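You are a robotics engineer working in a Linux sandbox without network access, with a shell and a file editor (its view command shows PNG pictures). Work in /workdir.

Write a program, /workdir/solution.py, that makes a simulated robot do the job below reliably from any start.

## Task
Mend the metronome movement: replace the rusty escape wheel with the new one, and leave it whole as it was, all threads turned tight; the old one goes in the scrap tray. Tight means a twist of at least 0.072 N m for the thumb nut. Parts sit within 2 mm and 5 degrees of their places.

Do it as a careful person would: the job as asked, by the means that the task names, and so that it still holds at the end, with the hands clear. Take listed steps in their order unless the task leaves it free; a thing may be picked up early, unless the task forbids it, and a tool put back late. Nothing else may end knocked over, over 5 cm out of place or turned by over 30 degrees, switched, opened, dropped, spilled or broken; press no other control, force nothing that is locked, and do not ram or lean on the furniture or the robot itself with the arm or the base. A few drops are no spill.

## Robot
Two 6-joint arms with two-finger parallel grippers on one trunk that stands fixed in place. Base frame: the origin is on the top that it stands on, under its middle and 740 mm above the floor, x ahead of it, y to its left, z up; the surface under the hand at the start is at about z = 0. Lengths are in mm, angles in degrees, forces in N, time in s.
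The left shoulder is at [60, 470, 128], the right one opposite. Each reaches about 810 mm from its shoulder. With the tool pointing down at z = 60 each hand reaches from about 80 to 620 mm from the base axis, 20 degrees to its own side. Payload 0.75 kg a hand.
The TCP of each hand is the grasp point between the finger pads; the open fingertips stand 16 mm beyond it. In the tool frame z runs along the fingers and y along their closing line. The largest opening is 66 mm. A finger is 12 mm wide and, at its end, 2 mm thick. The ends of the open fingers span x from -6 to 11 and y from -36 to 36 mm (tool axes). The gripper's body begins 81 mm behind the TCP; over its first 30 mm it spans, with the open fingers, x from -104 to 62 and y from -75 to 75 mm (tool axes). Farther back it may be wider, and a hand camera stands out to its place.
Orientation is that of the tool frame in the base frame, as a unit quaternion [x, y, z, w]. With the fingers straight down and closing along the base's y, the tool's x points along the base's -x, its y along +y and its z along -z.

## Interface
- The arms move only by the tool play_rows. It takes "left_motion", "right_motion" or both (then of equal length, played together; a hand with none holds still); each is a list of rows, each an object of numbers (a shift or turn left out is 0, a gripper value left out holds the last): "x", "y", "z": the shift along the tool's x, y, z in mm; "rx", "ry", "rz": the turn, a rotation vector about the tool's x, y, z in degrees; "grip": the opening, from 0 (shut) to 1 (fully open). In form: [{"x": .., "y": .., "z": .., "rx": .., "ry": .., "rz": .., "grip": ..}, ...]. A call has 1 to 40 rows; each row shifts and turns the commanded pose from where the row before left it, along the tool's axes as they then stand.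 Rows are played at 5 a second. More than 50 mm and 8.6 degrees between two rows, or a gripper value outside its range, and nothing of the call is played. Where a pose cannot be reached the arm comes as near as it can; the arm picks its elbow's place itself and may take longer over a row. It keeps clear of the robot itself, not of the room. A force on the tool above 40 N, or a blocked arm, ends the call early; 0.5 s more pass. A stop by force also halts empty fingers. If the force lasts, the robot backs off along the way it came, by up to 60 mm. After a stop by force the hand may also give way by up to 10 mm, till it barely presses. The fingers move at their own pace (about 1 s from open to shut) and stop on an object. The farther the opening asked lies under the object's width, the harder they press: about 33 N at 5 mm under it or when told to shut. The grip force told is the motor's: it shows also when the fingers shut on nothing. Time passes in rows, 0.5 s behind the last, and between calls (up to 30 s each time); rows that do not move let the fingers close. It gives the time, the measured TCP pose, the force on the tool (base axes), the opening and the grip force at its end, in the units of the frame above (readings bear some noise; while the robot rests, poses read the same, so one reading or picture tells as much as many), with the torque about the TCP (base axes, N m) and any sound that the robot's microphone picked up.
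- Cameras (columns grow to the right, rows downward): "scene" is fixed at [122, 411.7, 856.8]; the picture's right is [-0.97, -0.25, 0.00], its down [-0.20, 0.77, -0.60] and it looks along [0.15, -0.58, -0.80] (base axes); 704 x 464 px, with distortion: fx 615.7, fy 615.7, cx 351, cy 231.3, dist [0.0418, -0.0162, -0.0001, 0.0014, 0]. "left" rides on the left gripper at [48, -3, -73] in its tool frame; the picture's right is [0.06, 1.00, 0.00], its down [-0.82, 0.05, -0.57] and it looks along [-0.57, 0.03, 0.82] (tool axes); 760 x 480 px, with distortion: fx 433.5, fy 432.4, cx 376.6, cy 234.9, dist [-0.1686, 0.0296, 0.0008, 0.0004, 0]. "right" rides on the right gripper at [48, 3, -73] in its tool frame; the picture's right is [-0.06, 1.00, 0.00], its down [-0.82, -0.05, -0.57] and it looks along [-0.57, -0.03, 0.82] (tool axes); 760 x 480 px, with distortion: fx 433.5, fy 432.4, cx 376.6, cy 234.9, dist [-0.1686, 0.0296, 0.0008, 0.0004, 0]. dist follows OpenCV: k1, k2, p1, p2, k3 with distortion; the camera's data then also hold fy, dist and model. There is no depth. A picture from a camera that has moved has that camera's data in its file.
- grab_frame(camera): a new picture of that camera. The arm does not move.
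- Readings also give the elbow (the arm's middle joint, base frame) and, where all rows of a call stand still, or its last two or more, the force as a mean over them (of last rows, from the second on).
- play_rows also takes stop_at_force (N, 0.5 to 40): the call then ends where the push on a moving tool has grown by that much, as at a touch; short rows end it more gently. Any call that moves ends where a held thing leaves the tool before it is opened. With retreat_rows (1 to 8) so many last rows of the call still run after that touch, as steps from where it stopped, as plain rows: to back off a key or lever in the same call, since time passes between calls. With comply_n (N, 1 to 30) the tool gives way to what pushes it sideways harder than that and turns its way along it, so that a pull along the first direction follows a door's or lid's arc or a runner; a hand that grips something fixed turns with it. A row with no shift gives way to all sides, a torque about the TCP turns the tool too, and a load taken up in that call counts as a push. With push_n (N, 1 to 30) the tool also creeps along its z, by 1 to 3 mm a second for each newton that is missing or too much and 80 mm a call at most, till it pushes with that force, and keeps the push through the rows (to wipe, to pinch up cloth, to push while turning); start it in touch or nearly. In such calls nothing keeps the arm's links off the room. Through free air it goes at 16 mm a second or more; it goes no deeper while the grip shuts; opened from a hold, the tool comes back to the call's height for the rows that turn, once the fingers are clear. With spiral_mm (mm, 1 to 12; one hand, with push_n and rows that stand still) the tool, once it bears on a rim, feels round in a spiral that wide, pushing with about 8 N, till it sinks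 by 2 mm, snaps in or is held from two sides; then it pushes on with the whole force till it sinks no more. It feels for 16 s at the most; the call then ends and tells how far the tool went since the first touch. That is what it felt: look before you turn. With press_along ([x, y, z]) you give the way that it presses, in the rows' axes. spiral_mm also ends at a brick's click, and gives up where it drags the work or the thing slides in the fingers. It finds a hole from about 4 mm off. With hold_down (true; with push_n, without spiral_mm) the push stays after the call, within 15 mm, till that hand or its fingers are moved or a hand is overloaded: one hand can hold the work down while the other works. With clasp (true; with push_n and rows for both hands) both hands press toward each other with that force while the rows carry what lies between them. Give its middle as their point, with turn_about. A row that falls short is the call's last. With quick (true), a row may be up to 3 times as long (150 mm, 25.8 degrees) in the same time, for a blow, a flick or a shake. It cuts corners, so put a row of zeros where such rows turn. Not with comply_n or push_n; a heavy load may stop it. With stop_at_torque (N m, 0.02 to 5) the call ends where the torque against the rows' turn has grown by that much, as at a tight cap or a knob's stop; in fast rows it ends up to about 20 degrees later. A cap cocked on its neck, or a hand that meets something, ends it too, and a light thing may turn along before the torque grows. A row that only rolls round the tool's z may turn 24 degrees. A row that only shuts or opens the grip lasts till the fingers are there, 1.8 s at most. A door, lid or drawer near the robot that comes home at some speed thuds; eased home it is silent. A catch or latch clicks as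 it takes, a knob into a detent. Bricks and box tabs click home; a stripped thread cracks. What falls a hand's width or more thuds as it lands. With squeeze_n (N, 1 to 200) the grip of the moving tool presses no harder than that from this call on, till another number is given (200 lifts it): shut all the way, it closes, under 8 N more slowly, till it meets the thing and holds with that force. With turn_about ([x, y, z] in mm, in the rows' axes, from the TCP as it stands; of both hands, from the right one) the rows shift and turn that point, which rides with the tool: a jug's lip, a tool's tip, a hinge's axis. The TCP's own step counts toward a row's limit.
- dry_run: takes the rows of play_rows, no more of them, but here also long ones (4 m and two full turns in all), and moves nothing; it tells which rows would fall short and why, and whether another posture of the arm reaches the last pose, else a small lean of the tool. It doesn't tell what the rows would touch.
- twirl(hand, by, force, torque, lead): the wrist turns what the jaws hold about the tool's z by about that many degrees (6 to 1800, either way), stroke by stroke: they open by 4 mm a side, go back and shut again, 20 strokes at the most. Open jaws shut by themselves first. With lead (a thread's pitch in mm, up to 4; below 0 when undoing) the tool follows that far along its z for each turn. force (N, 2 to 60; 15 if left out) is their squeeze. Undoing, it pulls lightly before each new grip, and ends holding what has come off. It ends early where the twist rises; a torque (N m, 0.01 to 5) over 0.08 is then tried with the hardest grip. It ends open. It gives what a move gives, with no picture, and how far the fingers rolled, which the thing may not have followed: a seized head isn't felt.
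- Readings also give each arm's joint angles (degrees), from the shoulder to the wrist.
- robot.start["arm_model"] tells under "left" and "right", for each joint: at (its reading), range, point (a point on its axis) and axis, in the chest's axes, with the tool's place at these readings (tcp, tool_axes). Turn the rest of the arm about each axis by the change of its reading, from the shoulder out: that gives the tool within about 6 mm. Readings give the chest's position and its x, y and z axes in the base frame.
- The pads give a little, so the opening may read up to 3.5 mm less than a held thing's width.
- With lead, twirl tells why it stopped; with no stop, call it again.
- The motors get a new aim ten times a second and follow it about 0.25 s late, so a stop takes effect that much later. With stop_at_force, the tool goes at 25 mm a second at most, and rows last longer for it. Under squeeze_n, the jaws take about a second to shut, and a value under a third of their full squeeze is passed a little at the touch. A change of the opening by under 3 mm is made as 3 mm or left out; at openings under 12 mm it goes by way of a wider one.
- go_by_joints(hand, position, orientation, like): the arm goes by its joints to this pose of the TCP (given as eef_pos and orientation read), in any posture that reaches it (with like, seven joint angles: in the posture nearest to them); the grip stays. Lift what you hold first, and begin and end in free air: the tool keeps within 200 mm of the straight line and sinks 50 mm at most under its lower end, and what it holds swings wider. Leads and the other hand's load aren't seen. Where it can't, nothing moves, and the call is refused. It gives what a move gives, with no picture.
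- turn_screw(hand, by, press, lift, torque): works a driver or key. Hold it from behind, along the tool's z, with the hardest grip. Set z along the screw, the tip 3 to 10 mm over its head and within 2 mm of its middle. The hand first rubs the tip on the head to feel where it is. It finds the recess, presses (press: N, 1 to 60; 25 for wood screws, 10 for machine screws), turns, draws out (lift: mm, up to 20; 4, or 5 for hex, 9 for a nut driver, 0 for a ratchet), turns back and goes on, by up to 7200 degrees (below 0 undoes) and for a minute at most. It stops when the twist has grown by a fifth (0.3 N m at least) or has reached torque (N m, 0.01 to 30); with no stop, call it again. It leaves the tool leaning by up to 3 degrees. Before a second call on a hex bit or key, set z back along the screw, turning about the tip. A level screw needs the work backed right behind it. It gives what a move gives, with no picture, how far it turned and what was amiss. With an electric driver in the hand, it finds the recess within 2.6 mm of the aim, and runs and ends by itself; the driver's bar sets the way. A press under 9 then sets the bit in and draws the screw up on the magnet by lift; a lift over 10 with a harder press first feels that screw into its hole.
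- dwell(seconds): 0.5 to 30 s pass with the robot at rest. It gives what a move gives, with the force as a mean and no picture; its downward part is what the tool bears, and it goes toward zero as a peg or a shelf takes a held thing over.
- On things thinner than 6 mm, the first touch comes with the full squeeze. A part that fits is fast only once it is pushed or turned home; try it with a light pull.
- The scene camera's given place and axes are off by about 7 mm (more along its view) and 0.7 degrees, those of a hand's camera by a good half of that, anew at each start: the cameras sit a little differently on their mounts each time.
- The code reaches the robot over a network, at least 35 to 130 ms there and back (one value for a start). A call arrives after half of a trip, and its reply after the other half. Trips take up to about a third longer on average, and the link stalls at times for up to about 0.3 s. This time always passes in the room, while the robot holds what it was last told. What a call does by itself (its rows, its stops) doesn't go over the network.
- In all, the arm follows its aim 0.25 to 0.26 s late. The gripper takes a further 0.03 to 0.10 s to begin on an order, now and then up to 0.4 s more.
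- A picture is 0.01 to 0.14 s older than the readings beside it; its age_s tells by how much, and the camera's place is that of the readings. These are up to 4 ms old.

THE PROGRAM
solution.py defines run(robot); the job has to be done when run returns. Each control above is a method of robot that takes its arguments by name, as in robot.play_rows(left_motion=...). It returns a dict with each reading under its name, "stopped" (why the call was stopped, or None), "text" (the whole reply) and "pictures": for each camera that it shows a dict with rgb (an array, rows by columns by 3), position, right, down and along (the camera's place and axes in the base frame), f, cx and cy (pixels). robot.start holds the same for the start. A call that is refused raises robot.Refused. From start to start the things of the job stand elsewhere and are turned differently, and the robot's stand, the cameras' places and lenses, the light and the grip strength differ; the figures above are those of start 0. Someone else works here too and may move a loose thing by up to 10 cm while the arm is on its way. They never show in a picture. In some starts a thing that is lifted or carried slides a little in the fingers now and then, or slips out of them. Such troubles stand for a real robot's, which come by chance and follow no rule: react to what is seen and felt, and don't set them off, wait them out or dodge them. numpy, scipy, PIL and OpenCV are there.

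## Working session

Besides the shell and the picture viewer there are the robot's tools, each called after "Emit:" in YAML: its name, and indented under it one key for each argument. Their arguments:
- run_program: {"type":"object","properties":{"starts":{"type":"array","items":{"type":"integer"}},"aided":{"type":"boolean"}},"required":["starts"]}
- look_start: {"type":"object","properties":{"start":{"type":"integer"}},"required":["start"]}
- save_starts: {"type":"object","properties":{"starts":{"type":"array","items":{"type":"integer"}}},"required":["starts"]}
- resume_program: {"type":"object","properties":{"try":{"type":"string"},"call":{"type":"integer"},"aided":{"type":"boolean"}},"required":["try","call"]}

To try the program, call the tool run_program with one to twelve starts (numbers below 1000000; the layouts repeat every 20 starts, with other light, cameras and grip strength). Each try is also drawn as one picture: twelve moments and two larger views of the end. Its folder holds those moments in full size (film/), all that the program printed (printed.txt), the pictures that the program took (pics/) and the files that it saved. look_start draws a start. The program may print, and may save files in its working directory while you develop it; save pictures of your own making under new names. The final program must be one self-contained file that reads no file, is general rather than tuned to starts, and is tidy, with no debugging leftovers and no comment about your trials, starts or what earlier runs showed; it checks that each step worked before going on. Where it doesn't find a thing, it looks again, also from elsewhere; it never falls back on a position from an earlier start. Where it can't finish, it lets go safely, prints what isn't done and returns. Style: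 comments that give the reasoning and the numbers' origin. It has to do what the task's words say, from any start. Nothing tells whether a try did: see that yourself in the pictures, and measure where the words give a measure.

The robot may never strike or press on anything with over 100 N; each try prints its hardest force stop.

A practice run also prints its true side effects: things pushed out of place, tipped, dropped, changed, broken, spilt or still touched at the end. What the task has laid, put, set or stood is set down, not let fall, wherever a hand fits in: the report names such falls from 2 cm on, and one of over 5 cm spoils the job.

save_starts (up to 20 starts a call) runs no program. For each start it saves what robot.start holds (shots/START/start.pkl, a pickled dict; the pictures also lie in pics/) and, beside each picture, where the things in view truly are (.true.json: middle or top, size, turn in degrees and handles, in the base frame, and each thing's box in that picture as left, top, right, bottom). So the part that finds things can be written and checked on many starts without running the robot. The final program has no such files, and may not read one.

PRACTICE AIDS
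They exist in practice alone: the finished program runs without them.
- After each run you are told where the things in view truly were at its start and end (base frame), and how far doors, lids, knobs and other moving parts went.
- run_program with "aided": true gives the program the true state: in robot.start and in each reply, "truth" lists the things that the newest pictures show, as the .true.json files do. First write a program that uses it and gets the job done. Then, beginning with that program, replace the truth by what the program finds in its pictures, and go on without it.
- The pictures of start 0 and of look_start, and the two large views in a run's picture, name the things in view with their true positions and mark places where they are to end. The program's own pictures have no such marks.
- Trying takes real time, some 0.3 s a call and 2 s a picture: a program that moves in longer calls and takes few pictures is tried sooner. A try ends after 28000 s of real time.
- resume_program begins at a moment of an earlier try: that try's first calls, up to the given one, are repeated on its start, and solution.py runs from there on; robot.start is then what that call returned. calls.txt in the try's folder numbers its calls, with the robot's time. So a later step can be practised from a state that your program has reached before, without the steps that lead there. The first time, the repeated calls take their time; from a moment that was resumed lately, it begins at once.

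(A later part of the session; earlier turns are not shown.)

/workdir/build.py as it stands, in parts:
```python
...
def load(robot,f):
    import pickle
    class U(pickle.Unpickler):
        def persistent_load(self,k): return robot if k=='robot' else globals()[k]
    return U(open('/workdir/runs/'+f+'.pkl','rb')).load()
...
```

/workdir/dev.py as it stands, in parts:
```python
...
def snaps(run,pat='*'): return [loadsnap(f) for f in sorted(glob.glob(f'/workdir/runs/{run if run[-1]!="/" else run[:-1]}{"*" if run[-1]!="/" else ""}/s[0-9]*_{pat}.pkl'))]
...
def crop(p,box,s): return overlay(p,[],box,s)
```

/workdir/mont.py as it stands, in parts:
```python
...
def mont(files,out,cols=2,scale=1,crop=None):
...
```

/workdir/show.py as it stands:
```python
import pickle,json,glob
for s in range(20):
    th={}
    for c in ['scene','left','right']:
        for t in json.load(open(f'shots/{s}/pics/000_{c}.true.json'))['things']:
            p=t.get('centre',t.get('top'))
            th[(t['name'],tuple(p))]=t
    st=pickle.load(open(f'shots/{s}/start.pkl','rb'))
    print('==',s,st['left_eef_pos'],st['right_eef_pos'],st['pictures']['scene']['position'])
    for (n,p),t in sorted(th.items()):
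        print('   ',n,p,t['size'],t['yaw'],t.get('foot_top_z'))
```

```bash
cd /workdir; cat expd.py; echo ------; cat expc.py; echo ------; cat exp1.py; echo ------; cat dev.py; echo -----; cat build.py; cat lg; cat ck.py; cat mont.py
```

```text
def hand(p,yaw=0,lean=(0,0,0)):
    return pose(rotation(lean)@rotation((0,0,yaw))@DOWN,p)
PAD=np.array([3.,0,12])
class Part:
    def __init__(s,name,shape,home,width,rise,squeeze,centre=(0,0)):
        s.name,s.shape,s.home,s.width,s.rise,s.squeeze,s.centre=name,shape,home,width,rise,squeeze,centre
        s.fitted=True; s.pose=None
    def grasp(s,T,yaw):
        return hand(carry(T,(*s.centre,s.rise)),yaw)@shift(-3)
class Job:
    def __init__(s,robot):
        s.robot=robot; s.arms={h:Arm(robot,h) for h in ('left','right')}; s.n=0
        s.nuts=[Part('nut%d'%k,NUT,shift(*c,60),14.5,18.5,15) for k,c in enumerate(STUDS)]
        s.plate=Part('plate',PLATE,shift(0,0,PLATE_FOOT),13.5,21,30,KNOB)
        s.old,s.new=[Part(n,WHEEL,shift(*ESCAPE,WHEEL_FOOT),23,31,20) for n in ('old','new')]
        s.new.fitted=False; s.parts=s.nuts+[s.plate,s.old,s.new]; s.held=None
    def save(s,tag): checkpoint(s,tag)
    def assembly(s):
        S=FRAME
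        for p in s.parts:
            if p.fitted: S=S.joined(p.shape,p.home[:3,3])
        return S
    def snap(s,tag,**k):
        arm=s.arm; pic=arm.look(); s.n+=1
        keep('s%03d_%s'%(s.n,tag),dict(rgb=pic.rgb,focal=pic.focal,centre=pic.centre,dist=pic.dist,eye=inverse(arm.place)@arm.eye,place=arm.place,mount=arm.calibration.mount(),w=arm.width,q=arm.q,hold=s.hold if s.held else None,**k)); return pic
    def fingers(s): return [(finger_solids(s.arm.width),inverse(s.arm.calibration.mount()))]
    def blockers(s): return s.fingers()+([(s.held.shape,inverse(s.arm.calibration.mount())@s.hold)] if s.held else [])
    def seat(s):
        arm=s.arm; pic=arm.look(); cal=arm.calibration; S=finger_shape(arm.width); ex=lambda x:inverse(cal.mount(x))
        f=pic.locate(S,ex(cal.x),[4,4,4,.5,.5,.3],(),30)
        f=pic.refine(S,f.T,[4,4,4,.5,.5,.3],prior=ex(cal.x))
        cal.learn(ex,f,S.pivot,[.05,.05,.2,.2,.2,.2]); log('seat',f.share,cal.x[6:12])
    def sight(s,tag='m'):
        arm=s.arm; pic=s.snap(tag); cal=arm.calibration; ex=lambda x:inverse(cal.eye(arm.q,x))@cal.place(x); S=s.assembly()
        if s.held: s.fit_held(pic)
        sg=cal.spread(ex,S.pivot); bl=s.blockers(); T=ex(cal.x)
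        sg=np.maximum(sg*2,[1,1,1,.5,.5,.5])
        if sg[:3].max()>5:
            fits=[pic.locate(S,T@nudge([0,0,dz,0,0,a],S.pivot),sg,bl,70,2) for a in (-5,0,5) for dz in (-5,5)]
            f=max(fits,key=lambda f:f.matched-.3*f.shown); f=pic.refine(S,f.T,sg,bl)
        else: f=pic.locate(S,T,sg,bl,15 if sg[:3].max()>1.5 else 0,2)
        log('sight',s.n,tag,'share',f.share,f.shown,'sg',sg,'innov',offset(inverse(T)@f.T,S.pivot))
        if f.share>.5: cal.learn(ex,f,S.pivot,[.08,.08,.2,.12,.12,.06])
        log('   x',cal.x[:6],cal.x[12:18],cal.x[18:])
        return pic
    def fit_held(s,pic):
        part=s.held; back=inverse(s.arm.calibration.mount()); T=back@s.hold0
        w=pic.locate(part.shape,T,[3,1,3,2,6,2],s.fingers(),10,2)
        f=pic.locate(part.shape,T,[1,1,.3,.5,1,1],s.fingers(),10,2)
        log('held',part.name,f.share,f.shown,'tight',offset(inverse(T)@f.T,part.shape.pivot),'wide',w.share,offset(inverse(T)@w.T,part.shape.pivot))
        s.hold=inverse(back)@f.T
    def state(s,tag):
        arm=s.arm; o=arm.reply; h=arm.side; T=inverse(arm.place)@arm.tool
        log(tag,'tool',T[:3,3],T[:2,2]*57.3,'yaw',heading(-T[:2,0]),'w',arm.width,'gf',o[h+'_grip_force'],'F',o[h+'_contact_force'],'T',o[h+'_ft_torque'],'cmd-q',arm.chain.solve(arm.command,arm.q)-arm.q-arm.friction.middle)
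        if s.held: T=T@s.hold; log('    part',T[:3,3],T[:2,2]*57.3)
        x=[l for l in o['text'].split('\n') if not l.startswith(('left_','right_','chest','t:','left joints','right joints'))]
        if x: log('   ',x)
    def overlook(s,height=65,turn=20,outward=0,sideways=0):
        arm=s.arm; c=carry(arm.place,(0,0,55))
        return arm.within_reach(arm.leaned(hand(c+height*UP,arm.bearing(c)+turn),c,outward,sideways),c)
    def calibrate(s):
        arm=s.arm
        s.travel(s.overlook(95),66); s.seat(); s.sight()
        for v in ((65,110),(65,-70),(70,0,18,-8),(60,50,0,12)):
            arm.move(s.overlook(*v),150); s.sight()
    def use(s,side):
        old=s.arm; new=s.arms[side]
        if old is new: return
        sg=1 if old.side=='left' else -1
        s.travel(hand([300,330*sg,250])); s.arm=new
        if new.calibration.last is None:
            new.calibration.x[15:18]=old.calibration.x[15:18]; s.calibrate()
        else:
            new.calibration.jolt(2,2); s.travel(s.overlook(),66); s.sight()
        for p in s.parts:
            if p.pose is not None: p.pose=new.place@inverse(old.place)@p.pose
    def travel(s,G,grip=None):
        arm=s.arm; T=arm.tool; top=115
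        if T[2,3]<top-10: arm.move(shift(0,0,top-T[2,3])@T)
        if G[2,3]<top-15: arm.move(shift(0,0,top-G[2,3])@G,200,grip)
        arm.move(G,grip=grip)
    def close(s,part,T):
        arm=s.arm; arm.send(arm.grips(0),squeeze_n=part.squeeze); s.held=part; part.fitted=False
        if part is not s.plate: T=pose(rotation((0,0,heading(-arm.tool[:2,0]))),T[:3,3])
        s.hold=inverse(arm.tool)@T; s.hold[1,3]-=carry(s.hold,(*part.centre,part.shape.pivot[2]))[1]; s.hold0=s.hold; s.state('closed')
    def release(s,fitted=False):
        arm=s.arm; part=s.held; part.pose=arm.tool@s.hold; part.fitted=fitted; s.held=None; arm.send(arm.grips(part.width+7))
    def spot(s,part,tag):
        arm=s.arm; pic=s.snap(tag); T=inverse(arm.eye)@part.pose
        f=pic.locate(part.shape,T,[3,3,.3,.3,.3,3],s.fingers(),15,3)
        log('spot',part.name,f.share,f.shown,offset(inverse(T)@f.T)); part.pose=arm.eye@f.T
    def pick(s,part,yaw):
        arm=s.arm
        s.travel(shift(0,0,30)@part.grasp(part.pose,yaw),part.width+14); s.spot(part,'spot')
        G=part.grasp(part.pose,yaw); arm.move(shift(0,0,9)@G,60); s.spot(part,'spot')
        G=part.grasp(part.pose,yaw); arm.move(G,30); arm.settle(G,.7,.8); s.close(part,part.pose); s.fit_held(s.snap('held'))
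        arm.move(shift(0,0,20)@G,40); s.fit_held(s.snap('held'))
    def thread(s,part,tip,yaw,depth):
        arm=s.arm
        def goal(z):
            T=arm.place@shift(*part.home[:2,3],z)
            if part is not s.plate: T=pose(rotation((0,0,yaw)),T[:3,3])
            return T@inverse(s.hold)
        s.travel(goal(tip+12)); s.sight('over')
        for k in range(6):
            arm.move(goal(tip+3.5),30); s.sight('over')
            arm.settle(arm.raised(goal(tip),2),.45,.9,s.hold[:3,3]); s.state('hover'); s.sight('hover'); s.state('hover')
            ok=arm.sink(goal(tip-depth)[2,3]); s.state('sunk'); s.snap('sunk')
            if ok: return goal
            arm.calibration.jolt(.5,.3)
        raise Trouble('no')
    def old_out(s):
        arm=s.arm; part=s.old; G=lambda:part.grasp(arm.place@part.home,-65)
        s.travel(shift(0,0,22)@G(),31); s.sight(); arm.move(shift(0,0,9)@G(),30); arm.settle(shift(0,0,8)@G(),1,1.5); s.state('above'); s.sight()
        arm.move(G(),20); arm.settle(G(),.7,.8); s.state('at'); s.close(part,arm.place@part.home); s.snap('old')
        T=arm.tool
        for dz in (12,24,36): arm.move(shift(0,0,dz)@T,15,free=False); s.state('up')
        arm.calibration.jolt(.5,.5); s.sight('oldup')
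    def put(s,p,yaw):
        arm=s.arm; G=pose(rotation((0,0,yaw)),p)@inverse(s.hold)
        s.travel(shift(0,0,5)@G); s.fit_held(s.snap('put')); arm.sink(G[2,3]-2,1); s.state('down'); s.release(); s.snap('put'); arm.move(shift(0,0,30)@G,40); s.snap('put')
    def new_in(s):
        arm=s.arm; goal=s.thread(s.new,PIN_TOP,-65,4)
        for z in (50,42,35): arm.move(goal(z),12,free=False); s.state('lower')
        arm.sink(goal(31)[2,3],1); s.state('seated'); s.sight('seated'); s.release(True); arm.move(shift(0,0,22)@arm.tool,30); arm.calibration.jolt(.5,.5); s.sight('newin')
    def plate_on(s):
        arm=s.arm; goal=s.thread(s.plate,STUD_TOP,0,3)
        arm.move(goal(61),10,free=False); s.state('lower'); s.snap('lower')
        arm.sink(goal(56)[2,3],3); s.state('seated'); s.snap('seated'); s.release(True); arm.move(shift(0,0,22)@arm.tool,30); arm.calibration.jolt(.5,.5); s.sight('plateon')
def sweep(arm,centre,q7,press=0,pace=22):
    n=int(np.ceil(abs(q7-arm.q[5])/pace))+1; aims=[]; F=arm.friction
    q=arm.q.copy(); J=arm.levers(q,(0,0,12))[:2,3:5]; prev=q.copy()
    for a in np.linspace(arm.q[5],q7,n+1)[1:]:
        q[5]=a; q[3:5]+=np.linalg.solve(J,(centre-carry(arm.calibration.tool(q),PAD))[:2])
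        aims.append(q+F.middle+np.r_[0,press,0,.5*F.band[3:5]*np.clip((q-prev)[3:5]/.1,-1,1),0]); prev=q.copy()
    return aims+[q+F.middle+np.r_[0,press,0,0,0,0]]
def nutz(s,pic,k,z):
    arm=s.arm; T=inverse(arm.eye)@arm.place@shift(*STUDS[k],z); bl=s.fingers()
    f=max((pic.refine(NUT,T@shift(0,0,d),[.15,.15,3,.1,.1,.1],bl,(4,3,2,2)) for d in (-2,0,2)),key=lambda f:f.matched)
    o=offset(inverse(T)@f.T); log('nut',f.share,o[:2],z+o[2]); return z+o[2]
------
def hand(p,yaw=0,lean=(0,0,0)):
    return pose(rotation(lean)@rotation((0,0,yaw))@DOWN,p)
def whole(nuts=(0,1,2),plate=True):
    S=FRAME
    if plate: S=S.joined(PLATE,(0,0,PLATE_FOOT))
    for k in nuts: S=S.joined(NUT,(*STUDS[k],60))
    return S
def seat(arm,pic):
    cal=arm.calibration; S=finger_shape(arm.width); ex=lambda x:inverse(cal.mount(x))
    f=pic.locate(S,ex(cal.x),[4,4,4,.5,.5,.3],(),30)
    f=pic.refine(S,f.T,[4,4,4,.5,.5,.3],prior=ex(cal.x))
    log('fingers',f.share,f.shown)
    cal.learn(ex,f,S.pivot,[.05,.05,.2,.2,.2,.2]); log('seat',cal.x[6:12])
N=[0]
def snap(arm,tag,**k):
    pic=arm.look(); N[0]+=1
    keep('s%02d_%s'%(N[0],tag),dict(rgb=pic.rgb,focal=pic.focal,centre=pic.centre,dist=pic.dist,eye=inverse(arm.place)@arm.eye,place=arm.place,mount=arm.calibration.mount(),w=arm.width,q=arm.q,**k)); return pic
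def sight(arm,S,tag='m'):
    pic=snap(arm,tag); cal=arm.calibration; ex=lambda x:inverse(cal.eye(arm.q,x))@cal.place(x)
    sg=cal.spread(ex,S.pivot); bl=[(finger_solids(arm.width),inverse(cal.mount()))]; T=ex(cal.x)
    sg=np.maximum(sg*2,[1,1,1,.5,.5,.5])
    if sg[:3].max()>5:
        fits=[pic.locate(S,T@nudge([0,0,dz,0,0,a],S.pivot),sg,bl,70,2) for a in (-5,0,5) for dz in (-5,5)]
        f=max(fits,key=lambda f:f.matched-.3*f.shown); f=pic.refine(S,f.T,sg,bl)
    else: f=pic.locate(S,T,sg,bl,15 if sg[:3].max()>1.5 else 0,2)
    log('sight',tag,'share',f.share,f.shown,'sg',sg,'innov',offset(inverse(T)@f.T,S.pivot))
    if f.share>.5: cal.learn(ex,f,S.pivot,[.08,.08,.2,.12,.12,.06])
    log('   x',cal.x[:6],cal.x[12:18],cal.x[18:])
    return pic
def begin(robot):
    y0=[t for t in robot.start['truth'] if t['name']=='movement frame'][0]['centre'][1]
    A={h:Arm(robot,h) for h in ['left','right']}
    for a in A.values(): a.calibration.x[15:17]=300,y0
    sg=1 if y0>-10 else -1
    arm,other=(A['left'],A['right']) if sg>0 else (A['right'],A['left'])
    other.move(hand([300,-330*sg,250]),200)
    arm.move(arm.place@hand([0,0,150],-40*sg),200)
    seat(arm,arm.look())
    S=whole(); sight(arm,S)
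    for p,yaw,lean in [((0,0,120),50,(0,0,0)),((0,0,120),-130,(0,0,0)),((-20,20*sg,125),-60,(-12*sg,-12,0)),((10,-10*sg,110),-10,(8*sg,5,0))]:
        arm.move(arm.place@hand(p,yaw*sg,lean),150); sight(arm,S)
    return arm,other,sg
def state(arm,tag):
    o=arm.reply; h=arm.side
    log(tag,'tool',offset(inverse(arm.place)@arm.tool@inverse(hand([0,0,0],heading(-arm.tool[:2,0])))),'yaw',heading(-arm.tool[:2,0]),'w',arm.width,'gf',o[h+'_grip_force'],'F',o[h+'_contact_force'],'T',o[h+'_ft_torque'],'cmd-q',arm.chain.solve(arm.command,arm.q)-arm.q-arm.friction.middle)
    log('   ',[l for l in o['text'].split('\n') if not l.startswith(('left_','right_','chest'))])

PAD=np.array([3.,0,12])
def sweep(arm,centre,q7,press=0,pace=22):
    """aims for a sweep of the last joint to q7 with the pad point on the axis through centre"""
    n=int(np.ceil(abs(q7-arm.q[5])/pace))+1; aims=[]; F=arm.friction
    q=arm.q.copy(); J=arm.levers(q,(0,0,12))[:2,3:5]; prev=q.copy()
    for a in np.linspace(arm.q[5],q7,n+1)[1:]:
        q[5]=a; q[3:5]+=np.linalg.solve(J,(centre-carry(arm.calibration.tool(q),PAD))[:2])
        aims.append(q+F.middle+np.r_[0,press,0,.5*F.band[3:5]*np.clip((q-prev)[3:5]/.1,-1,1),0]); prev=q.copy()
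    return aims+[q+F.middle+np.r_[0,press,0,0,0,0]]
def nutz(arm,pic,k,z):
    T=inverse(arm.eye)@arm.place@shift(*STUDS[k],z); bl=[(finger_solids(arm.width),inverse(arm.calibration.mount()))]
    f=max((pic.refine(NUT,T@shift(0,0,d),[.15,.15,3,.1,.1,.1],bl,(4,3,2,2)) for d in (-2,0,2)),key=lambda f:f.matched)
    o=offset(inverse(T)@f.T); log('nut',f.share,o[:2],z+o[2]); return z+o[2]
def yaw_for(arm,p,q7):
    return q7-arm.solve(hand(p,0))[5]
def unscrew(arm,k,S):
    c=carry(arm.place,[*STUDS[k],78.5]); yaw=yaw_for(arm,c,-163)
    arm.move(hand(c+[0,0,22],yaw),grip=24); sight(arm,S); c=carry(arm.place,[*STUDS[k],78.5])
    arm.move(hand(c,yaw),40); arm.settle(hand(c,yaw),1.2,1)
    for i in range(9):
        arm.play(sweep(arm,c,-163),quick=True)
        arm.send(arm.grips(0),squeeze_n=15)
        arm.play(sweep(arm,c,163),free=False,quick=True); state(arm,'turned')
        if i==8: break
        arm.send(arm.grips(22)); arm.play(sweep(arm,c,-163),quick=True); state(arm,'back')
        c[2]=min(c[2]+.63,83); arm.settle(hand(c,yaw),2.5,1,(0,0,0))
    arm.move(shift(0,0,18)@arm.tool,20); state(arm,'lifted')
def run_open(robot):
    arm,other,sg=begin(robot)
    for k,spot in ((2,(75,75)),(1,(-70,70)),(0,(-70,20))):
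        unscrew(arm,k,whole(range(k)))
        p=carry(arm.place,[*spot,105]); yaw=yaw_for(arm,p,0)
        arm.move(hand(p,yaw)); snap(arm,'nut'); p[2]=13+18.5+4; arm.move(hand(p,yaw),80); p[2]-=4.5; arm.move(hand(p,yaw),15); state(arm,'down'); snap(arm,'nutdown')
        arm.send(arm.grips(26)); p[2]=105; arm.move(hand(p,yaw)); snap(arm,'nutparked')
    G=arm.place@hand([*KNOB,79],-90)@shift(-3)
    arm.move(shift(0,0,25)@G,grip=26); sight(arm,whole(())); G=arm.place@hand([*KNOB,79],-90)@shift(-3)
    arm.move(G,40); arm.settle(G); arm.send(arm.grips(0),squeeze_n=30); state(arm,'plate'); snap(arm,'plate')
    for dz in (4,8,14,30): arm.move(shift(0,0,dz)@G,15); state(arm,'plate up'); snap(arm,'plate')
    G=shift(90,10,0)@G; arm.move(shift(0,0,30)@G); arm.move(shift(0,0,-41)@G,80); arm.move(shift(0,0,-45.5)@G,15); snap(arm,'platedown'); arm.send(arm.grips(26)); arm.move(shift(0,0,30)@G,grip=66); snap(arm,'plateparked')
    for p,yaw,lean in [((0,0,100),-90,(0,0,0)),((0,-20,90),0,(0,0,0)),((0,-20,90),90,(0,0,0)),((0,-20,90),-170,(0,0,0)),((-20,-10,92),-60,(-12,-20,0)),((-35,-20,90),0,(0,-30,0)),((0,20,92),-90,(-30,0,0))]:
        arm.move(arm.place@hand(p,yaw,lean),150); sight(arm,FRAME,'in')
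    return arm
------
class J:
    held=None
def run(robot):
    s=J(); tr={t['name']:t for t in robot.start['truth']}; keep('truth',robot.start['truth'])
    y0=tr['movement frame']['centre'][1]; A={h:Arm(robot,h) for h in ('left','right')}
    S=FRAME.joined(PLATE,(0,0,PLATE_FOOT))
    for c in STUDS: S=S.joined(NUT,(*c,60))
    def sight():
        pic=snap(s,arm.look(),'m'); cal=arm.calibration; ex=lambda x:pic.eye@inverse(cal.eye(arm.q,x))@cal.place(x); T=ex(cal.x)
        sg=np.maximum(cal.spread(ex,S.pivot)*2,[1,1,1,.5,.5,.5])
        if sg[:3].max()>5: f=best(locate([pic],S,T@nudge([0,0,dz,0,0,a],S.pivot),sg,30) for a in (-5,0,5) for dz in (-5,5))
        else: f=locate([pic],S,T,sg,4)
        log('sight',f.share,f.shown,offset(inverse(T)@f.T,S.pivot))
        if f.share>.5: cal.learn(ex,f,S.pivot,[.08,.08,.2,.12,.12,.06])
    main='left' if y0>-10 else 'right'; sg=1 if y0>-10 else -1
    s.arm=A['right' if sg>0 else 'left']; s.arm.move(hand([300,-330*sg,250],0),200)
    s.arm=arm=A[main]; arm.calibration.x[15:17]=300,y0
    for p in ((330,40*sg,13),(230,60*sg,13)):
        arm.move(arm.viewing(np.array(p,float),330),200); snap(s,arm.look(),'first')
    c=carry(arm.place,(0,0,55))
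    for k,(h,turn,o,w) in enumerate(((95,110,0,0),(65,20,0,0),(65,-70,0,0),(70,0,18,-8),(60,50,0,12))):
        c=carry(arm.place,(0,0,55)); arm.move(arm.within_reach(arm.leaned(hand(c+h*UP,arm.bearing(c)+turn),c,o,w),c),200)
        if k==0:
            pic=arm.look(); pic.blockers=[]; cal=arm.calibration; F=finger_shape(arm.width); ex=lambda x:pic.eye@inverse(cal.mount(x))
            f=locate([pic],F,ex(cal.x),[4,4,4,.5,.5,.3],7,3); cal.learn(ex,f,F.pivot,[.05,.05,.2,.2,.2,.2]); log('seat',f.share,cal.x[6:12])
        sight()
    for p in ((0,0),(70,-110),(-70,-110),(70,90),(-70,90)):
        T=arm.viewing(carry(arm.place,(*p,13)),300)
        if T is not None: arm.move(T,200); snap(s,arm.look(),'survey')
    if 'new wheel' in tr:
        w=carry(arm.place,np.array(tr['new wheel']['centre'])-(300,y0,0))
        for turn,lean in ((165,35),(60,0),(-60,0)):
            T=arm.viewing(w,195,turn,lean)
            if T is not None: arm.move(T,200); snap(s,arm.look(),'wheel')
------
import glob,pickle,sys,time
for f in sorted(glob.glob('/workdir/parts/[0-8]*.py')): exec(compile(open(f).read(),f,'exec'))
from mont import mont
np.set_printoptions(precision=2,suppress=True,linewidth=200)
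def log(*a): pass
def overlay(pic,items,box=None,s=2):
    box=box or (0,0,pic.width,pic.height); x0,y0,x1,y1=[int(v) for v in box]; x0=max(x0,0);y0=max(y0,0)
    im=cv2.resize(pic.rgb[y0:y1,x0:x1,::-1],None,fx=s,fy=s,interpolation=cv2.INTER_CUBIC)
    for shape,T in items:
        pts,px,n=pic.visible(shape,T)
        if len(pts)==0: continue
        g,st=pic.nearest_edges(px,n,2)
        for (u,v),a,b in zip(px,g,st):
            cv2.circle(im,(int(((u-x0+.5)*s-.5)*16),int(((v-y0+.5)*s-.5)*16)),14,(0,255,0) if b>0 and abs(a)<1 else (255,0,255),-1,cv2.LINE_AA,4)
    return im
def around(pic,point,r,s,items=()):
    c=pic.project(np.array([point],float))[0]; c=np.clip(c,r,(pic.width-r,pic.height-r)); return overlay(pic,items,(c[0]-r,c[1]-r,c[0]+r,c[1]+r),s)
def loadsnap(f):
    d=pickle.load(open(f,'rb')); rgb=cv2.imdecode(d['png'],1)
    p=Picture(dict(rgb=rgb,f=d['focal'][0],fy=d['focal'][1],cx=d['centre'][0],cy=d['centre'][1],dist=d['dist']),d['eye'],[(finger_solids(d['w']),d['tool'])])
    p.d=d; p.tool=d['tool']; p.place=d['place']; p.file=f; return p
def snaps(run,pat='*'): return [loadsnap(f) for f in sorted(glob.glob(f'/workdir/runs/{run if run[-1]!="/" else run[:-1]}{"*" if run[-1]!="/" else ""}/s[0-9]*_{pat}.pkl'))]
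def snap(run,n): return loadsnap(glob.glob('/workdir/runs/%s*/s%03d_*.pkl'%(run,n))[0])
def crop(p,box,s): return overlay(p,[],box,s)
-----
import glob,sys
LOG='''

_log=[]
def log(*a):
    with np.printoptions(precision=2,suppress=True,linewidth=200):
        s=' '.join(str(round(x,3) if isinstance(x,float) else x) for x in a)
    open('log.txt','a').write(s+'\\n')
def keep(name,obj):
    import pickle
    pickle.dump(obj,open(name+'.pkl','wb'))
_n=[0]
def snap(job,pic,tag='m'):
    a=job.arm; _n[0]+=1
    keep('s%03d_%s'%(_n[0],tag),dict(png=cv2.imencode('.png',pic.rgb,[cv2.IMWRITE_PNG_COMPRESSION,1])[1],focal=pic.focal,centre=pic.centre,dist=pic.dist,eye=pic.eye,tool=a.tool,place=a.place,w=a.width,q=a.q,side=a.side,hold=getattr(job,'hold',None) if job.held else None,held=job.held.name if job.held else None)); log('snap',_n[0],tag); return pic
def checkpoint(job,tag):
    import pickle
    names={id(v):k for k,v in globals().items() if (isinstance(v,type) and v.__module__==__name__) or isinstance(v,Shape)}
    names[id(job.robot)]='robot'
    class P(pickle.Pickler):
        def persistent_id(self,o): return names.get(id(o))
    P(open('ck_'+tag+'.pkl','wb')).dump(job); log('CHECKPOINT',tag,'t',job.arm.reply['t'])
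def load(robot,f):
    import pickle
    class U(pickle.Unpickler):
        def persistent_load(self,k): return robot if k=='robot' else globals()[k]
    return U(open('/workdir/runs/'+f+'.pkl','rb')).load()
'''
src=''.join(open(f).read() for f in sorted(glob.glob('parts/[0-8]*.py')))+LOG+''.join(open(f).read() for f in sys.argv[1:])
open('solution.py','w').write(src)
compile(src,'solution.py','exec')
#!/bin/bash
grep -vE "^   x|^play|joints allow" runs/$1*/log.txt | cut -c1-${2:-230}
import sys
r='runs/'+sys.argv[1]; calls=[l.split() for l in open(r+'/calls.txt')]
for l in open(r+'/log.txt'):
    if l.startswith('CHECKPOINT'):
        _,tag,_,t=l.split(); k=[i for i,c in enumerate(calls) if abs(float(c[1])-float(t))<.15 and c[3]!='grab_frame']
        k=k[-1]
        while k+1<len(calls) and calls[k+1][3]=='grab_frame': k+=1
        print(tag,t,'call',calls[k][0])
import sys,cv2,numpy as np
def mont(files,out,cols=2,scale=1,crop=None):
    ims=[]
    for f in files:
        i=cv2.imread(f) if isinstance(f,str) else f
        if crop: i=i[crop[1]:crop[3],crop[0]:crop[2]]
        i=cv2.resize(i,None,fx=scale,fy=scale,interpolation=cv2.INTER_CUBIC if scale>1 else cv2.INTER_AREA)
        if isinstance(f,str): cv2.putText(i,f.split('/')[-1],(5,18),0,.6,(0,255,255),1)
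        ims.append(i)
    h=max(i.shape[0] for i in ims);w=max(i.shape[1] for i in ims)
    ims=[cv2.copyMakeBorder(i,0,h-i.shape[0],0,w-i.shape[1],0) for i in ims]
    while len(ims)%cols: ims.append(ims[0]*0)
    cv2.imwrite(out,np.vstack([np.hstack(ims[r:r+cols]) for r in range(0,len(ims),cols)]))
if __name__=='__main__':
    a=sys.argv; crop=[int(x) for x in a[4].split(',')] if a[4]!='-' else None
    mont(a[5:],a[1],int(a[2]),float(a[3]),crop)
```

View /workdir/start0/pics/000_scene.png

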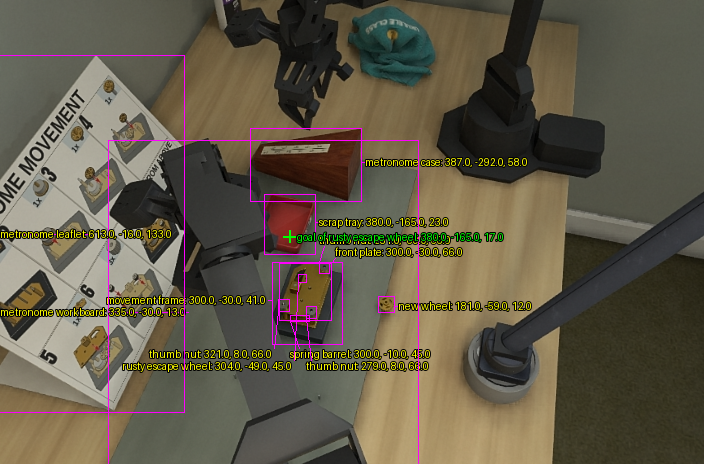

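```bash
cd /workdir; ls runs | tail -14; ls runs/026_start1/; cat > v.py <<'E'
from dev import *
for r in ('026_start1/','026_start6/'):
    P=snaps(r)
    mont([cv2.putText(crop(p,None,1),p.file[-16:],(5,20),0,.7,(0,255,255),2) for p in P],'pics/a_%s.png'%r[4:-1],4,.5)
    print([p.file[-16:] for p in P])
E
python v.py; python show.py 2>/dev/null | head -60
```

```text
024_start3
025_start3
026_start0
026_start1
026_start10
026_start11
026_start13
026_start14
026_start17
026_start19
026_start2
026_start5
026_start6
026_start9
calls.txt
film
film.png
log.txt
pics
printed.txt
s001_first.pkl
s002_first.pkl
s003_m.pkl
s004_m.pkl
s005_m.pkl
s006_m.pkl
s007_m.pkl
s008_survey.pkl
s009_survey.pkl
s010_survey.pkl
s011_survey.pkl
s012_wheel.pkl
solution.py
truth.pkl
['1/s001_first.pkl', '1/s002_first.pkl', 'tart1/s003_m.pkl', 'tart1/s004_m.pkl', 'tart1/s005_m.pkl', 'tart1/s006_m.pkl', 'tart1/s007_m.pkl', '/s008_survey.pkl', '/s009_survey.pkl', '/s010_survey.pkl', '/s011_survey.pkl', '1/s012_wheel.pkl']
['6/s001_first.pkl', '6/s002_first.pkl', 'tart6/s003_m.pkl', 'tart6/s004_m.pkl', 'tart6/s005_m.pkl', 'tart6/s006_m.pkl', 'tart6/s007_m.pkl', '/s008_survey.pkl', '/s009_survey.pkl', '/s010_survey.pkl', '/s011_survey.pkl', '/s012_survey.pkl', '6/s013_wheel.pkl', '6/s014_wheel.pkl']
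== 0 [346.6, 64.6, 226.4] [339.7, -241.9, 228.9] [122.  411.7 856.8]
    front plate (300.0, -30.0, 66.0) [91.0, 54.0, 16.0] -90.0 [58.0, 75.0]
    metronome case (387.0, -292.0, 58.0) [195.0, 90.0, 90.0] 0.0 [13.0, 103.0]
    metronome leaflet (613.0, -16.0, 133.0) [420.0, 193.0, 265.0] -89.0 [0.0, 265.0]
    metronome workboard (335.0, -30.0, 13.0) [640.0, 300.0, 25.0] -90.0 [0.0, 25.0]
    movement frame (300.0, -30.0, 41.0) [120.0, 84.0, 56.0] -90.0 [13.0, 69.0]
    new wheel (181.0, -59.0, 12.0) [23.0, 22.0, 24.0] -10.0 [0.0, 24.0]
    rusty escape wheel (304.0, -49.0, 45.0) [23.0, 22.0, 24.0] -90.0 [33.0, 57.0]
    scrap tray (380.0, -165.0, 17.0) [94.0, 74.0] -90.0 None
    scrap tray (380.0, -165.0, 23.0) [100.0, 80.0, 20.0] -90.0 [13.0, 33.0]
    spring barrel (300.0, -10.0, 45.0) [38.0, 36.0, 24.0] -90.0 [33.0, 57.0]
    thumb nut (279.0, 8.0, 66.0) [15.0, 15.0, 11.0] -90.0 [60.0, 71.0]
    thumb nut (281.0, -69.0, 66.0) [15.0, 15.0, 11.0] -90.0 [60.0, 71.0]
    thumb nut (321.0, 8.0, 66.0) [15.0, 15.0, 11.0] -90.0 [60.0, 71.0]
== 1 [361.1, 209.0, 228.1] [336.6, -106.0, 227.3] [ 49.2 808.9 325.6]
    front plate (300.0, 70.0, 66.0) [91.0, 54.0, 16.0] -90.0 [58.0, 75.0]
    metronome case (388.0, -192.0, 58.0) [195.0, 90.0, 90.0] 0.0 [13.0, 103.0]
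    metronome leaflet (612.0, 12.0, 133.0) [420.0, 193.0, 265.0] -93.0 [0.0, 265.0]
    metronome workboard (335.0, 70.0, 13.0) [640.0, 300.0, 25.0] -90.0 [0.0, 25.0]
    movement frame (300.0, 70.0, 41.0) [120.0, 84.0, 56.0] -90.0 [13.0, 69.0]
    new wheel (180.0, -83.0, 12.0) [23.0, 22.0, 24.0] 123.0 [0.0, 24.0]
    rusty escape wheel (304.0, 51.0, 45.0) [23.0, 22.0, 24.0] -90.0 [33.0, 57.0]
    scrap tray (380.0, -65.0, 17.0) [94.0, 74.0] -90.0 None
    scrap tray (380.0, -65.0, 23.0) [100.0, 80.0, 20.0] -90.0 [13.0, 33.0]
    spring barrel (300.0, 90.0, 45.0) [38.0, 36.0, 24.0] -90.0 [33.0, 57.0]
    thumb nut (279.0, 108.0, 66.0) [15.0, 15.0, 11.0] -90.0 [60.0, 71.0]
    thumb nut (281.0, 31.0, 66.0) [15.0, 15.0, 11.0] -90.0 [60.0, 71.0]
    thumb nut (321.0, 108.0, 66.0) [15.0, 15.0, 11.0] -90.0 [60.0, 71.0]
== 2 [348.6, 230.8, 253.4] [266.3, -110.4, 286.2] [ 25.6 498.2 819.5]
    front plate (300.0, 70.0, 66.0) [91.0, 54.0, 16.0] -90.0 [58.0, 75.0]
    metronome case (388.0, -192.0, 58.0) [195.0, 90.0, 90.0] 0.0 [13.0, 103.0]
    metronome leaflet (616.0, 73.0, 133.0) [420.0, 193.0, 265.0] -89.0 [0.0, 265.0]
    metronome workboard (335.0, 70.0, 13.0) [640.0, 300.0, 25.0] -90.0 [0.0, 25.0]
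    movement frame (300.0, 70.0, 41.0) [120.0, 84.0, 56.0] -90.0 [13.0, 69.0]
    new wheel (215.0, -92.0, 25.0) [23.0, 22.0, 24.0] 103.0 [13.0, 37.0]
    rusty escape wheel (304.0, 51.0, 45.0) [23.0, 22.0, 24.0] -90.0 [33.0, 57.0]
    scrap tray (385.0, -43.0, 17.0) [94.0, 74.0] -179.0 None
    scrap tray (385.0, -43.0, 23.0) [100.0, 80.0, 20.0] -179.0 [13.0, 33.0]
    spring barrel (300.0, 90.0, 45.0) [38.0, 36.0, 24.0] -90.0 [33.0, 57.0]
    thumb nut (279.0, 108.0, 66.0) [15.0, 15.0, 11.0] -90.0 [60.0, 71.0]
    thumb nut (281.0, 31.0, 66.0) [15.0, 15.0, 11.0] -90.0 [60.0, 71.0]
    thumb nut (321.0, 108.0, 66.0) [15.0, 15.0, 11.0] -90.0 [60.0, 71.0]
== 3 [330.3, 125.3, 271.5] [301.1, -183.5, 256.3] [-237.4  547.5  389.7]
    centre wheel (294.0, 17.0, 45.0) [28.0, 27.0, 24.0] -90.0 [33.0, 57.0]
    front plate (300.0, 20.0, 66.0) [91.0, 54.0, 16.0] -90.0 [58.0, 75.0]
    metronome case (388.0, -242.0, 58.0) [195.0, 90.0, 90.0] 0.0 [13.0, 103.0]
    metronome leaflet (611.0, -73.0, 133.0) [420.0, 193.0, 265.0] -91.0 [0.0, 265.0]
    metronome workboard (335.0, 20.0, 13.0) [640.0, 300.0, 25.0] -90.0 [0.0, 25.0]
    movement frame (300.0, 20.0, 41.0) [120.0, 84.0, 56.0] -90.0 [13.0, 69.0]
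    new wheel (237.0, -83.0, 25.0) [23.0, 22.0, 24.0] -103.0 [13.0, 37.0]
    rusty escape wheel (304.0, 1.0, 45.0) [23.0, 22.0, 24.0] -90.0 [33.0, 57.0]
    scrap tray (380.0, -115.0, 17.0) [94.0, 74.0] -90.0 None
    scrap tray (380.0, -115.0, 23.0) [100.0, 80.0, 20.0] -90.0 [13.0, 33.0]
    spring barrel (300.0, 40.0, 45.0) [38.0, 36.0, 24.0] -90.0 [33.0, 57.0]
    thumb nut (279.0, 58.0, 66.0) [15.0, 15.0, 11.0] -90.0 [60.0, 71.0]
    thumb nut (281.0, -19.0, 66.0) [15.0, 15.0, 11.0] -90.0 [60.0, 71.0]
    thumb nut (321.0, 58.0, 66.0) [15.0, 15.0, 11.0] -90.0 [60.0, 71.0]
== 4 [311.8, 166.3, 228.2] [345.9, -67.3, 226.6] [150.4 694.2 582.9]
    front plate (300.0, 70.0, 66.0) [91.0, 54.0, 16.0] -90.0 [58.0, 75.0]
    metronome case (388.0, -192.0, 58.0) [195.0, 90.0, 90.0] 0.0 [13.0, 103.0]
```

View /workdir/pics/a_start1.png

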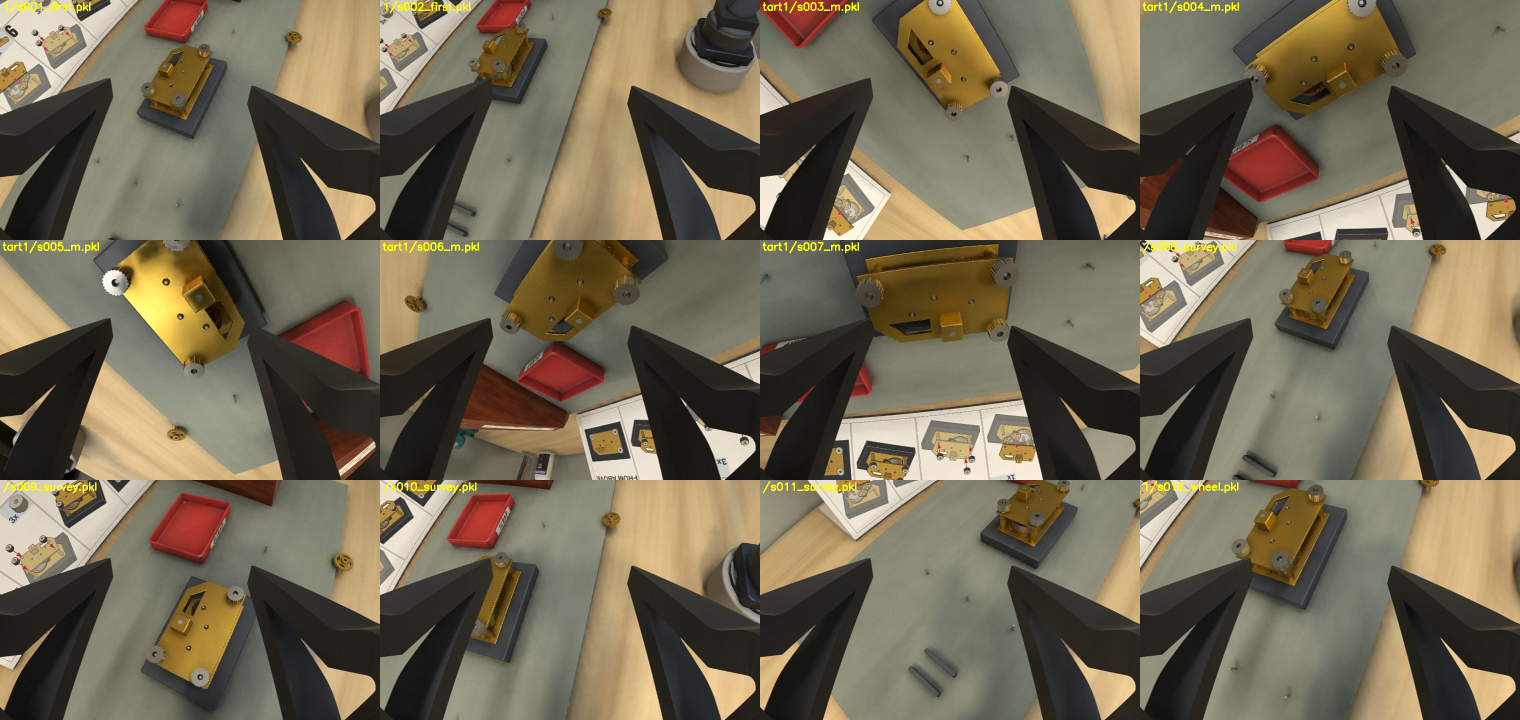

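View /workdir/pics/a_start6.png

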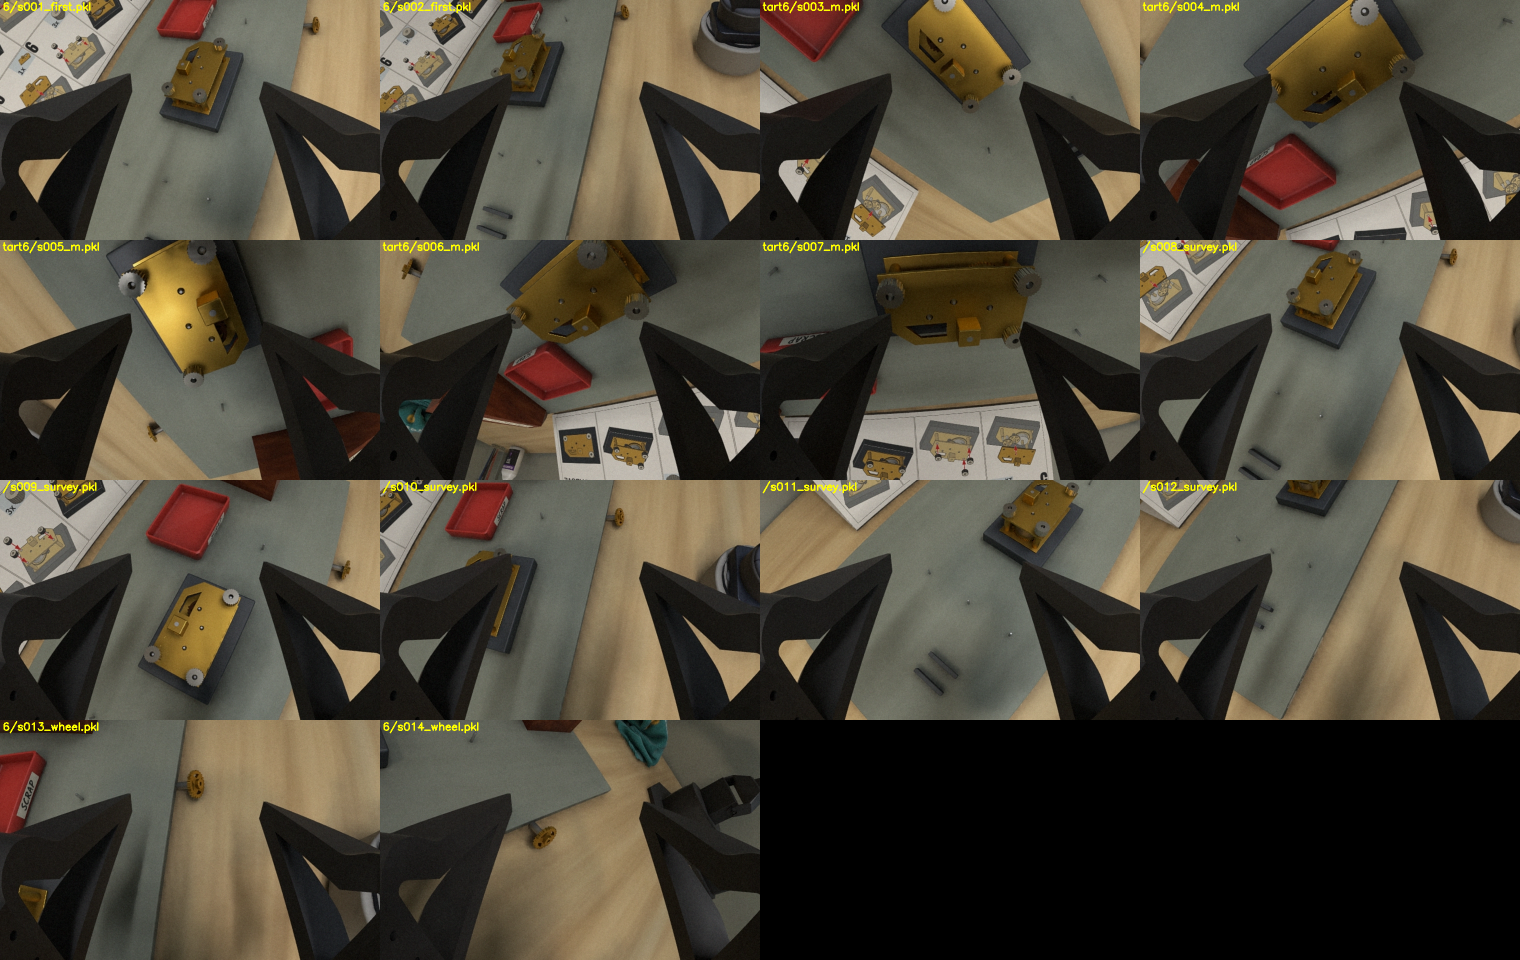

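```bash
cd /workdir; cat show.py; cat > v.py <<'E'
from dev import *
import json
for s in range(20):
    st=pickle.load(open(f'shots/{s}/start.pkl','rb'))
    T={}
    for f in glob.glob(f'shots/{s}/**/*.true.json',recursive=True):
        d=json.load(open(f)); d=d if isinstance(d,list) else d.get('things',d)
        for t in d:
            if 'centre' in t: T[t['name']]=t
    def c(n): return np.array(T[n]['centre']) if n in T else np.full(3,np.nan)
    m,w,t=c('movement frame'),c('new wheel'),c('scrap tray')
    d=lambda p:[int(np.nan_to_num(np.hypot(p[0]-60,p[1]-y))) for y in (470,-470)]
    print(s,'y0',m[1],'wheel',w,d(w),'tray',t[:2],d(t),'esc',d(m+[4,-19,0]),'nut0',d(m+[-19,-39,0]),'nut2',d(m+[21,38,0]),'L',st['left_eef_pos'],'R',st['right_eef_pos'])
print(st['arm_model']['left']['range'])
E
python v.py
```

```text
import pickle,json,glob
for s in range(20):
    th={}
    for c in ['scene','left','right']:
        for t in json.load(open(f'shots/{s}/pics/000_{c}.true.json'))['things']:
            p=t.get('centre',t.get('top'))
            th[(t['name'],tuple(p))]=t
    st=pickle.load(open(f'shots/{s}/start.pkl','rb'))
    print('==',s,st['left_eef_pos'],st['right_eef_pos'],st['pictures']['scene']['position'])
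    for (n,p),t in sorted(th.items()):
        print('   ',n,p,t['size'],t['yaw'],t.get('foot_top_z'))
0 y0 -30.0 wheel [181. -59.  12.] [542, 428] tray [ 380. -165.] [711, 442] esc [573, 486] nut0 [582, 457] nut2 [530, 544] L [346.6, 64.6, 226.4] R [339.7, -241.9, 228.9]
1 y0 70.0 wheel [180. -83.  12.] [565, 405] tray [380. -65.] [623, 516] esc [484, 575] nut0 [491, 547] nut2 [446, 634] L [361.1, 209.0, 228.1] R [336.6, -106.0, 227.3]
2 y0 70.0 wheel [215. -92.  25.] [582, 408] tray [385. -43.] [607, 536] esc [484, 575] nut0 [491, 547] nut2 [446, 634] L [348.6, 230.8, 253.4] R [266.3, -110.4, 286.2]
3 y0 20.0 wheel [237. -83.  25.] [580, 425] tray [ 380. -115.] [666, 477] esc [528, 530] nut0 [536, 502] nut2 [487, 588] L [330.3, 125.3, 271.5] R [301.1, -183.5, 256.3]
4 y0 70.0 wheel [260. -23.  25.] [532, 489] tray [380. -65.] [623, 516] esc [484, 575] nut0 [491, 547] nut2 [446, 634] L [311.8, 166.3, 228.2] R [345.9, -67.3, 226.6]
5 y0 70.0 wheel [187. -89.  25.] [573, 401] tray [380. -65.] [623, 516] esc [484, 575] nut0 [491, 547] nut2 [446, 634] L [317.1, 154.8, 227.9] R [335.1, -110.0, 227.1]
6 y0 70.0 wheel [173. -85.   8.] [566, 401] tray [380. -65.] [623, 516] esc [484, 575] nut0 [491, 547] nut2 [446, 634] L [300.6, 186.5, 300.0] R [277.4, -79.4, 262.9]
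7 y0 70.0 wheel [201. -51.  25.] [539, 442] tray [380. -65.] [623, 516] esc [484, 575] nut0 [491, 547] nut2 [446, 634] L [310.5, 168.7, 295.5] R [346.7, -65.8, 226.8]
8 y0 20.0 wheel [203. -86.  25.] [574, 409] tray [ 380. -115.] [666, 477] esc [528, 530] nut0 [536, 502] nut2 [487, 588] L [334.1, 112.4, 266.1] R [365.3, -201.0, 228.1]
9 y0 120.0 wheel [279.  31.  25.] [490, 546] tray [364. -12.] [569, 549] esc [442, 620] nut0 [447, 593] nut2 [406, 680] L [367.1, 251.4, 228.4] R [351.6, -33.8, 226.2]
10 y0 20.0 wheel [ 241. -146.   25.] [642, 371] tray [405.  55.] [539, 628] esc [528, 530] nut0 [536, 502] nut2 [487, 588] L [328.2, 128.3, 227.5] R [314.1, -158.3, 227.6]
11 y0 20.0 wheel [283. -69.  25.] [583, 458] tray [ 380. -115.] [666, 477] esc [528, 530] nut0 [536, 502] nut2 [487, 588] L [329.9, 124.5, 250.3] R [321.8, -144.3, 228.0]
12 y0 70.0 wheel [198. -85.  25.] [571, 408] tray [380. -65.] [623, 516] esc [484, 575] nut0 [491, 547] nut2 [446, 634] L [363.1, 205.9, 228.1] R [343.5, -80.1, 226.6]
13 y0 70.0 wheel [249. -49.  25.] [552, 461] tray [367. -69.] [620, 505] esc [484, 575] nut0 [491, 547] nut2 [446, 634] L [358.5, 213.9, 228.1] R [274.9, -85.8, 277.5]
14 y0 70.0 wheel [198. -80.  25.] [567, 413] tray [380. -65.] [623, 516] esc [484, 575] nut0 [491, 547] nut2 [446, 634] L [296.3, 193.6, 293.6] R [325.0, -136.2, 227.9]
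15 y0 70.0 wheel [211. -92.  25.] [581, 407] tray [380. -65.] [623, 516] esc [484, 575] nut0 [491, 547] nut2 [446, 634] L [323.1, 141.6, 228.1] R [345.1, -73.6, 226.6]
16 y0 70.0 wheel [216. -46.  25.] [539, 451] tray [380. -65.] [623, 516] esc [484, 575] nut0 [491, 547] nut2 [446, 634] L [346.7, 233.7, 260.2] R [329.4, -124.2, 227.6]
17 y0 -30.0 wheel [ 243. -151.   25.] [647, 367] tray [ 362. -159.] [697, 433] esc [573, 486] nut0 [582, 457] nut2 [530, 544] L [341.6, 85.9, 227.0] R [304.5, -177.3, 268.5]
18 y0 -30.0 wheel [nan nan nan] [0, 0] tray [ 380. -165.] [711, 442] esc [573, 486] nut0 [582, 457] nut2 [530, 544] L [344.7, 72.3, 226.6] R [351.2, -224.7, 228.5]
19 y0 70.0 wheel [205.  33.  25.] [460, 523] tray [380. -65.] [623, 516] esc [484, 575] nut0 [491, 547] nut2 [446, 634] L [310.5, 168.1, 228.1] R [282.3, -58.4, 273.4]
[[-175.0, 175.0], [-104.0, 70.0], [0.0, 0.0], [2.0, 178.0], [-175.0, 175.0], [-105.0, 126.0], [-175.0, 175.0]]
```

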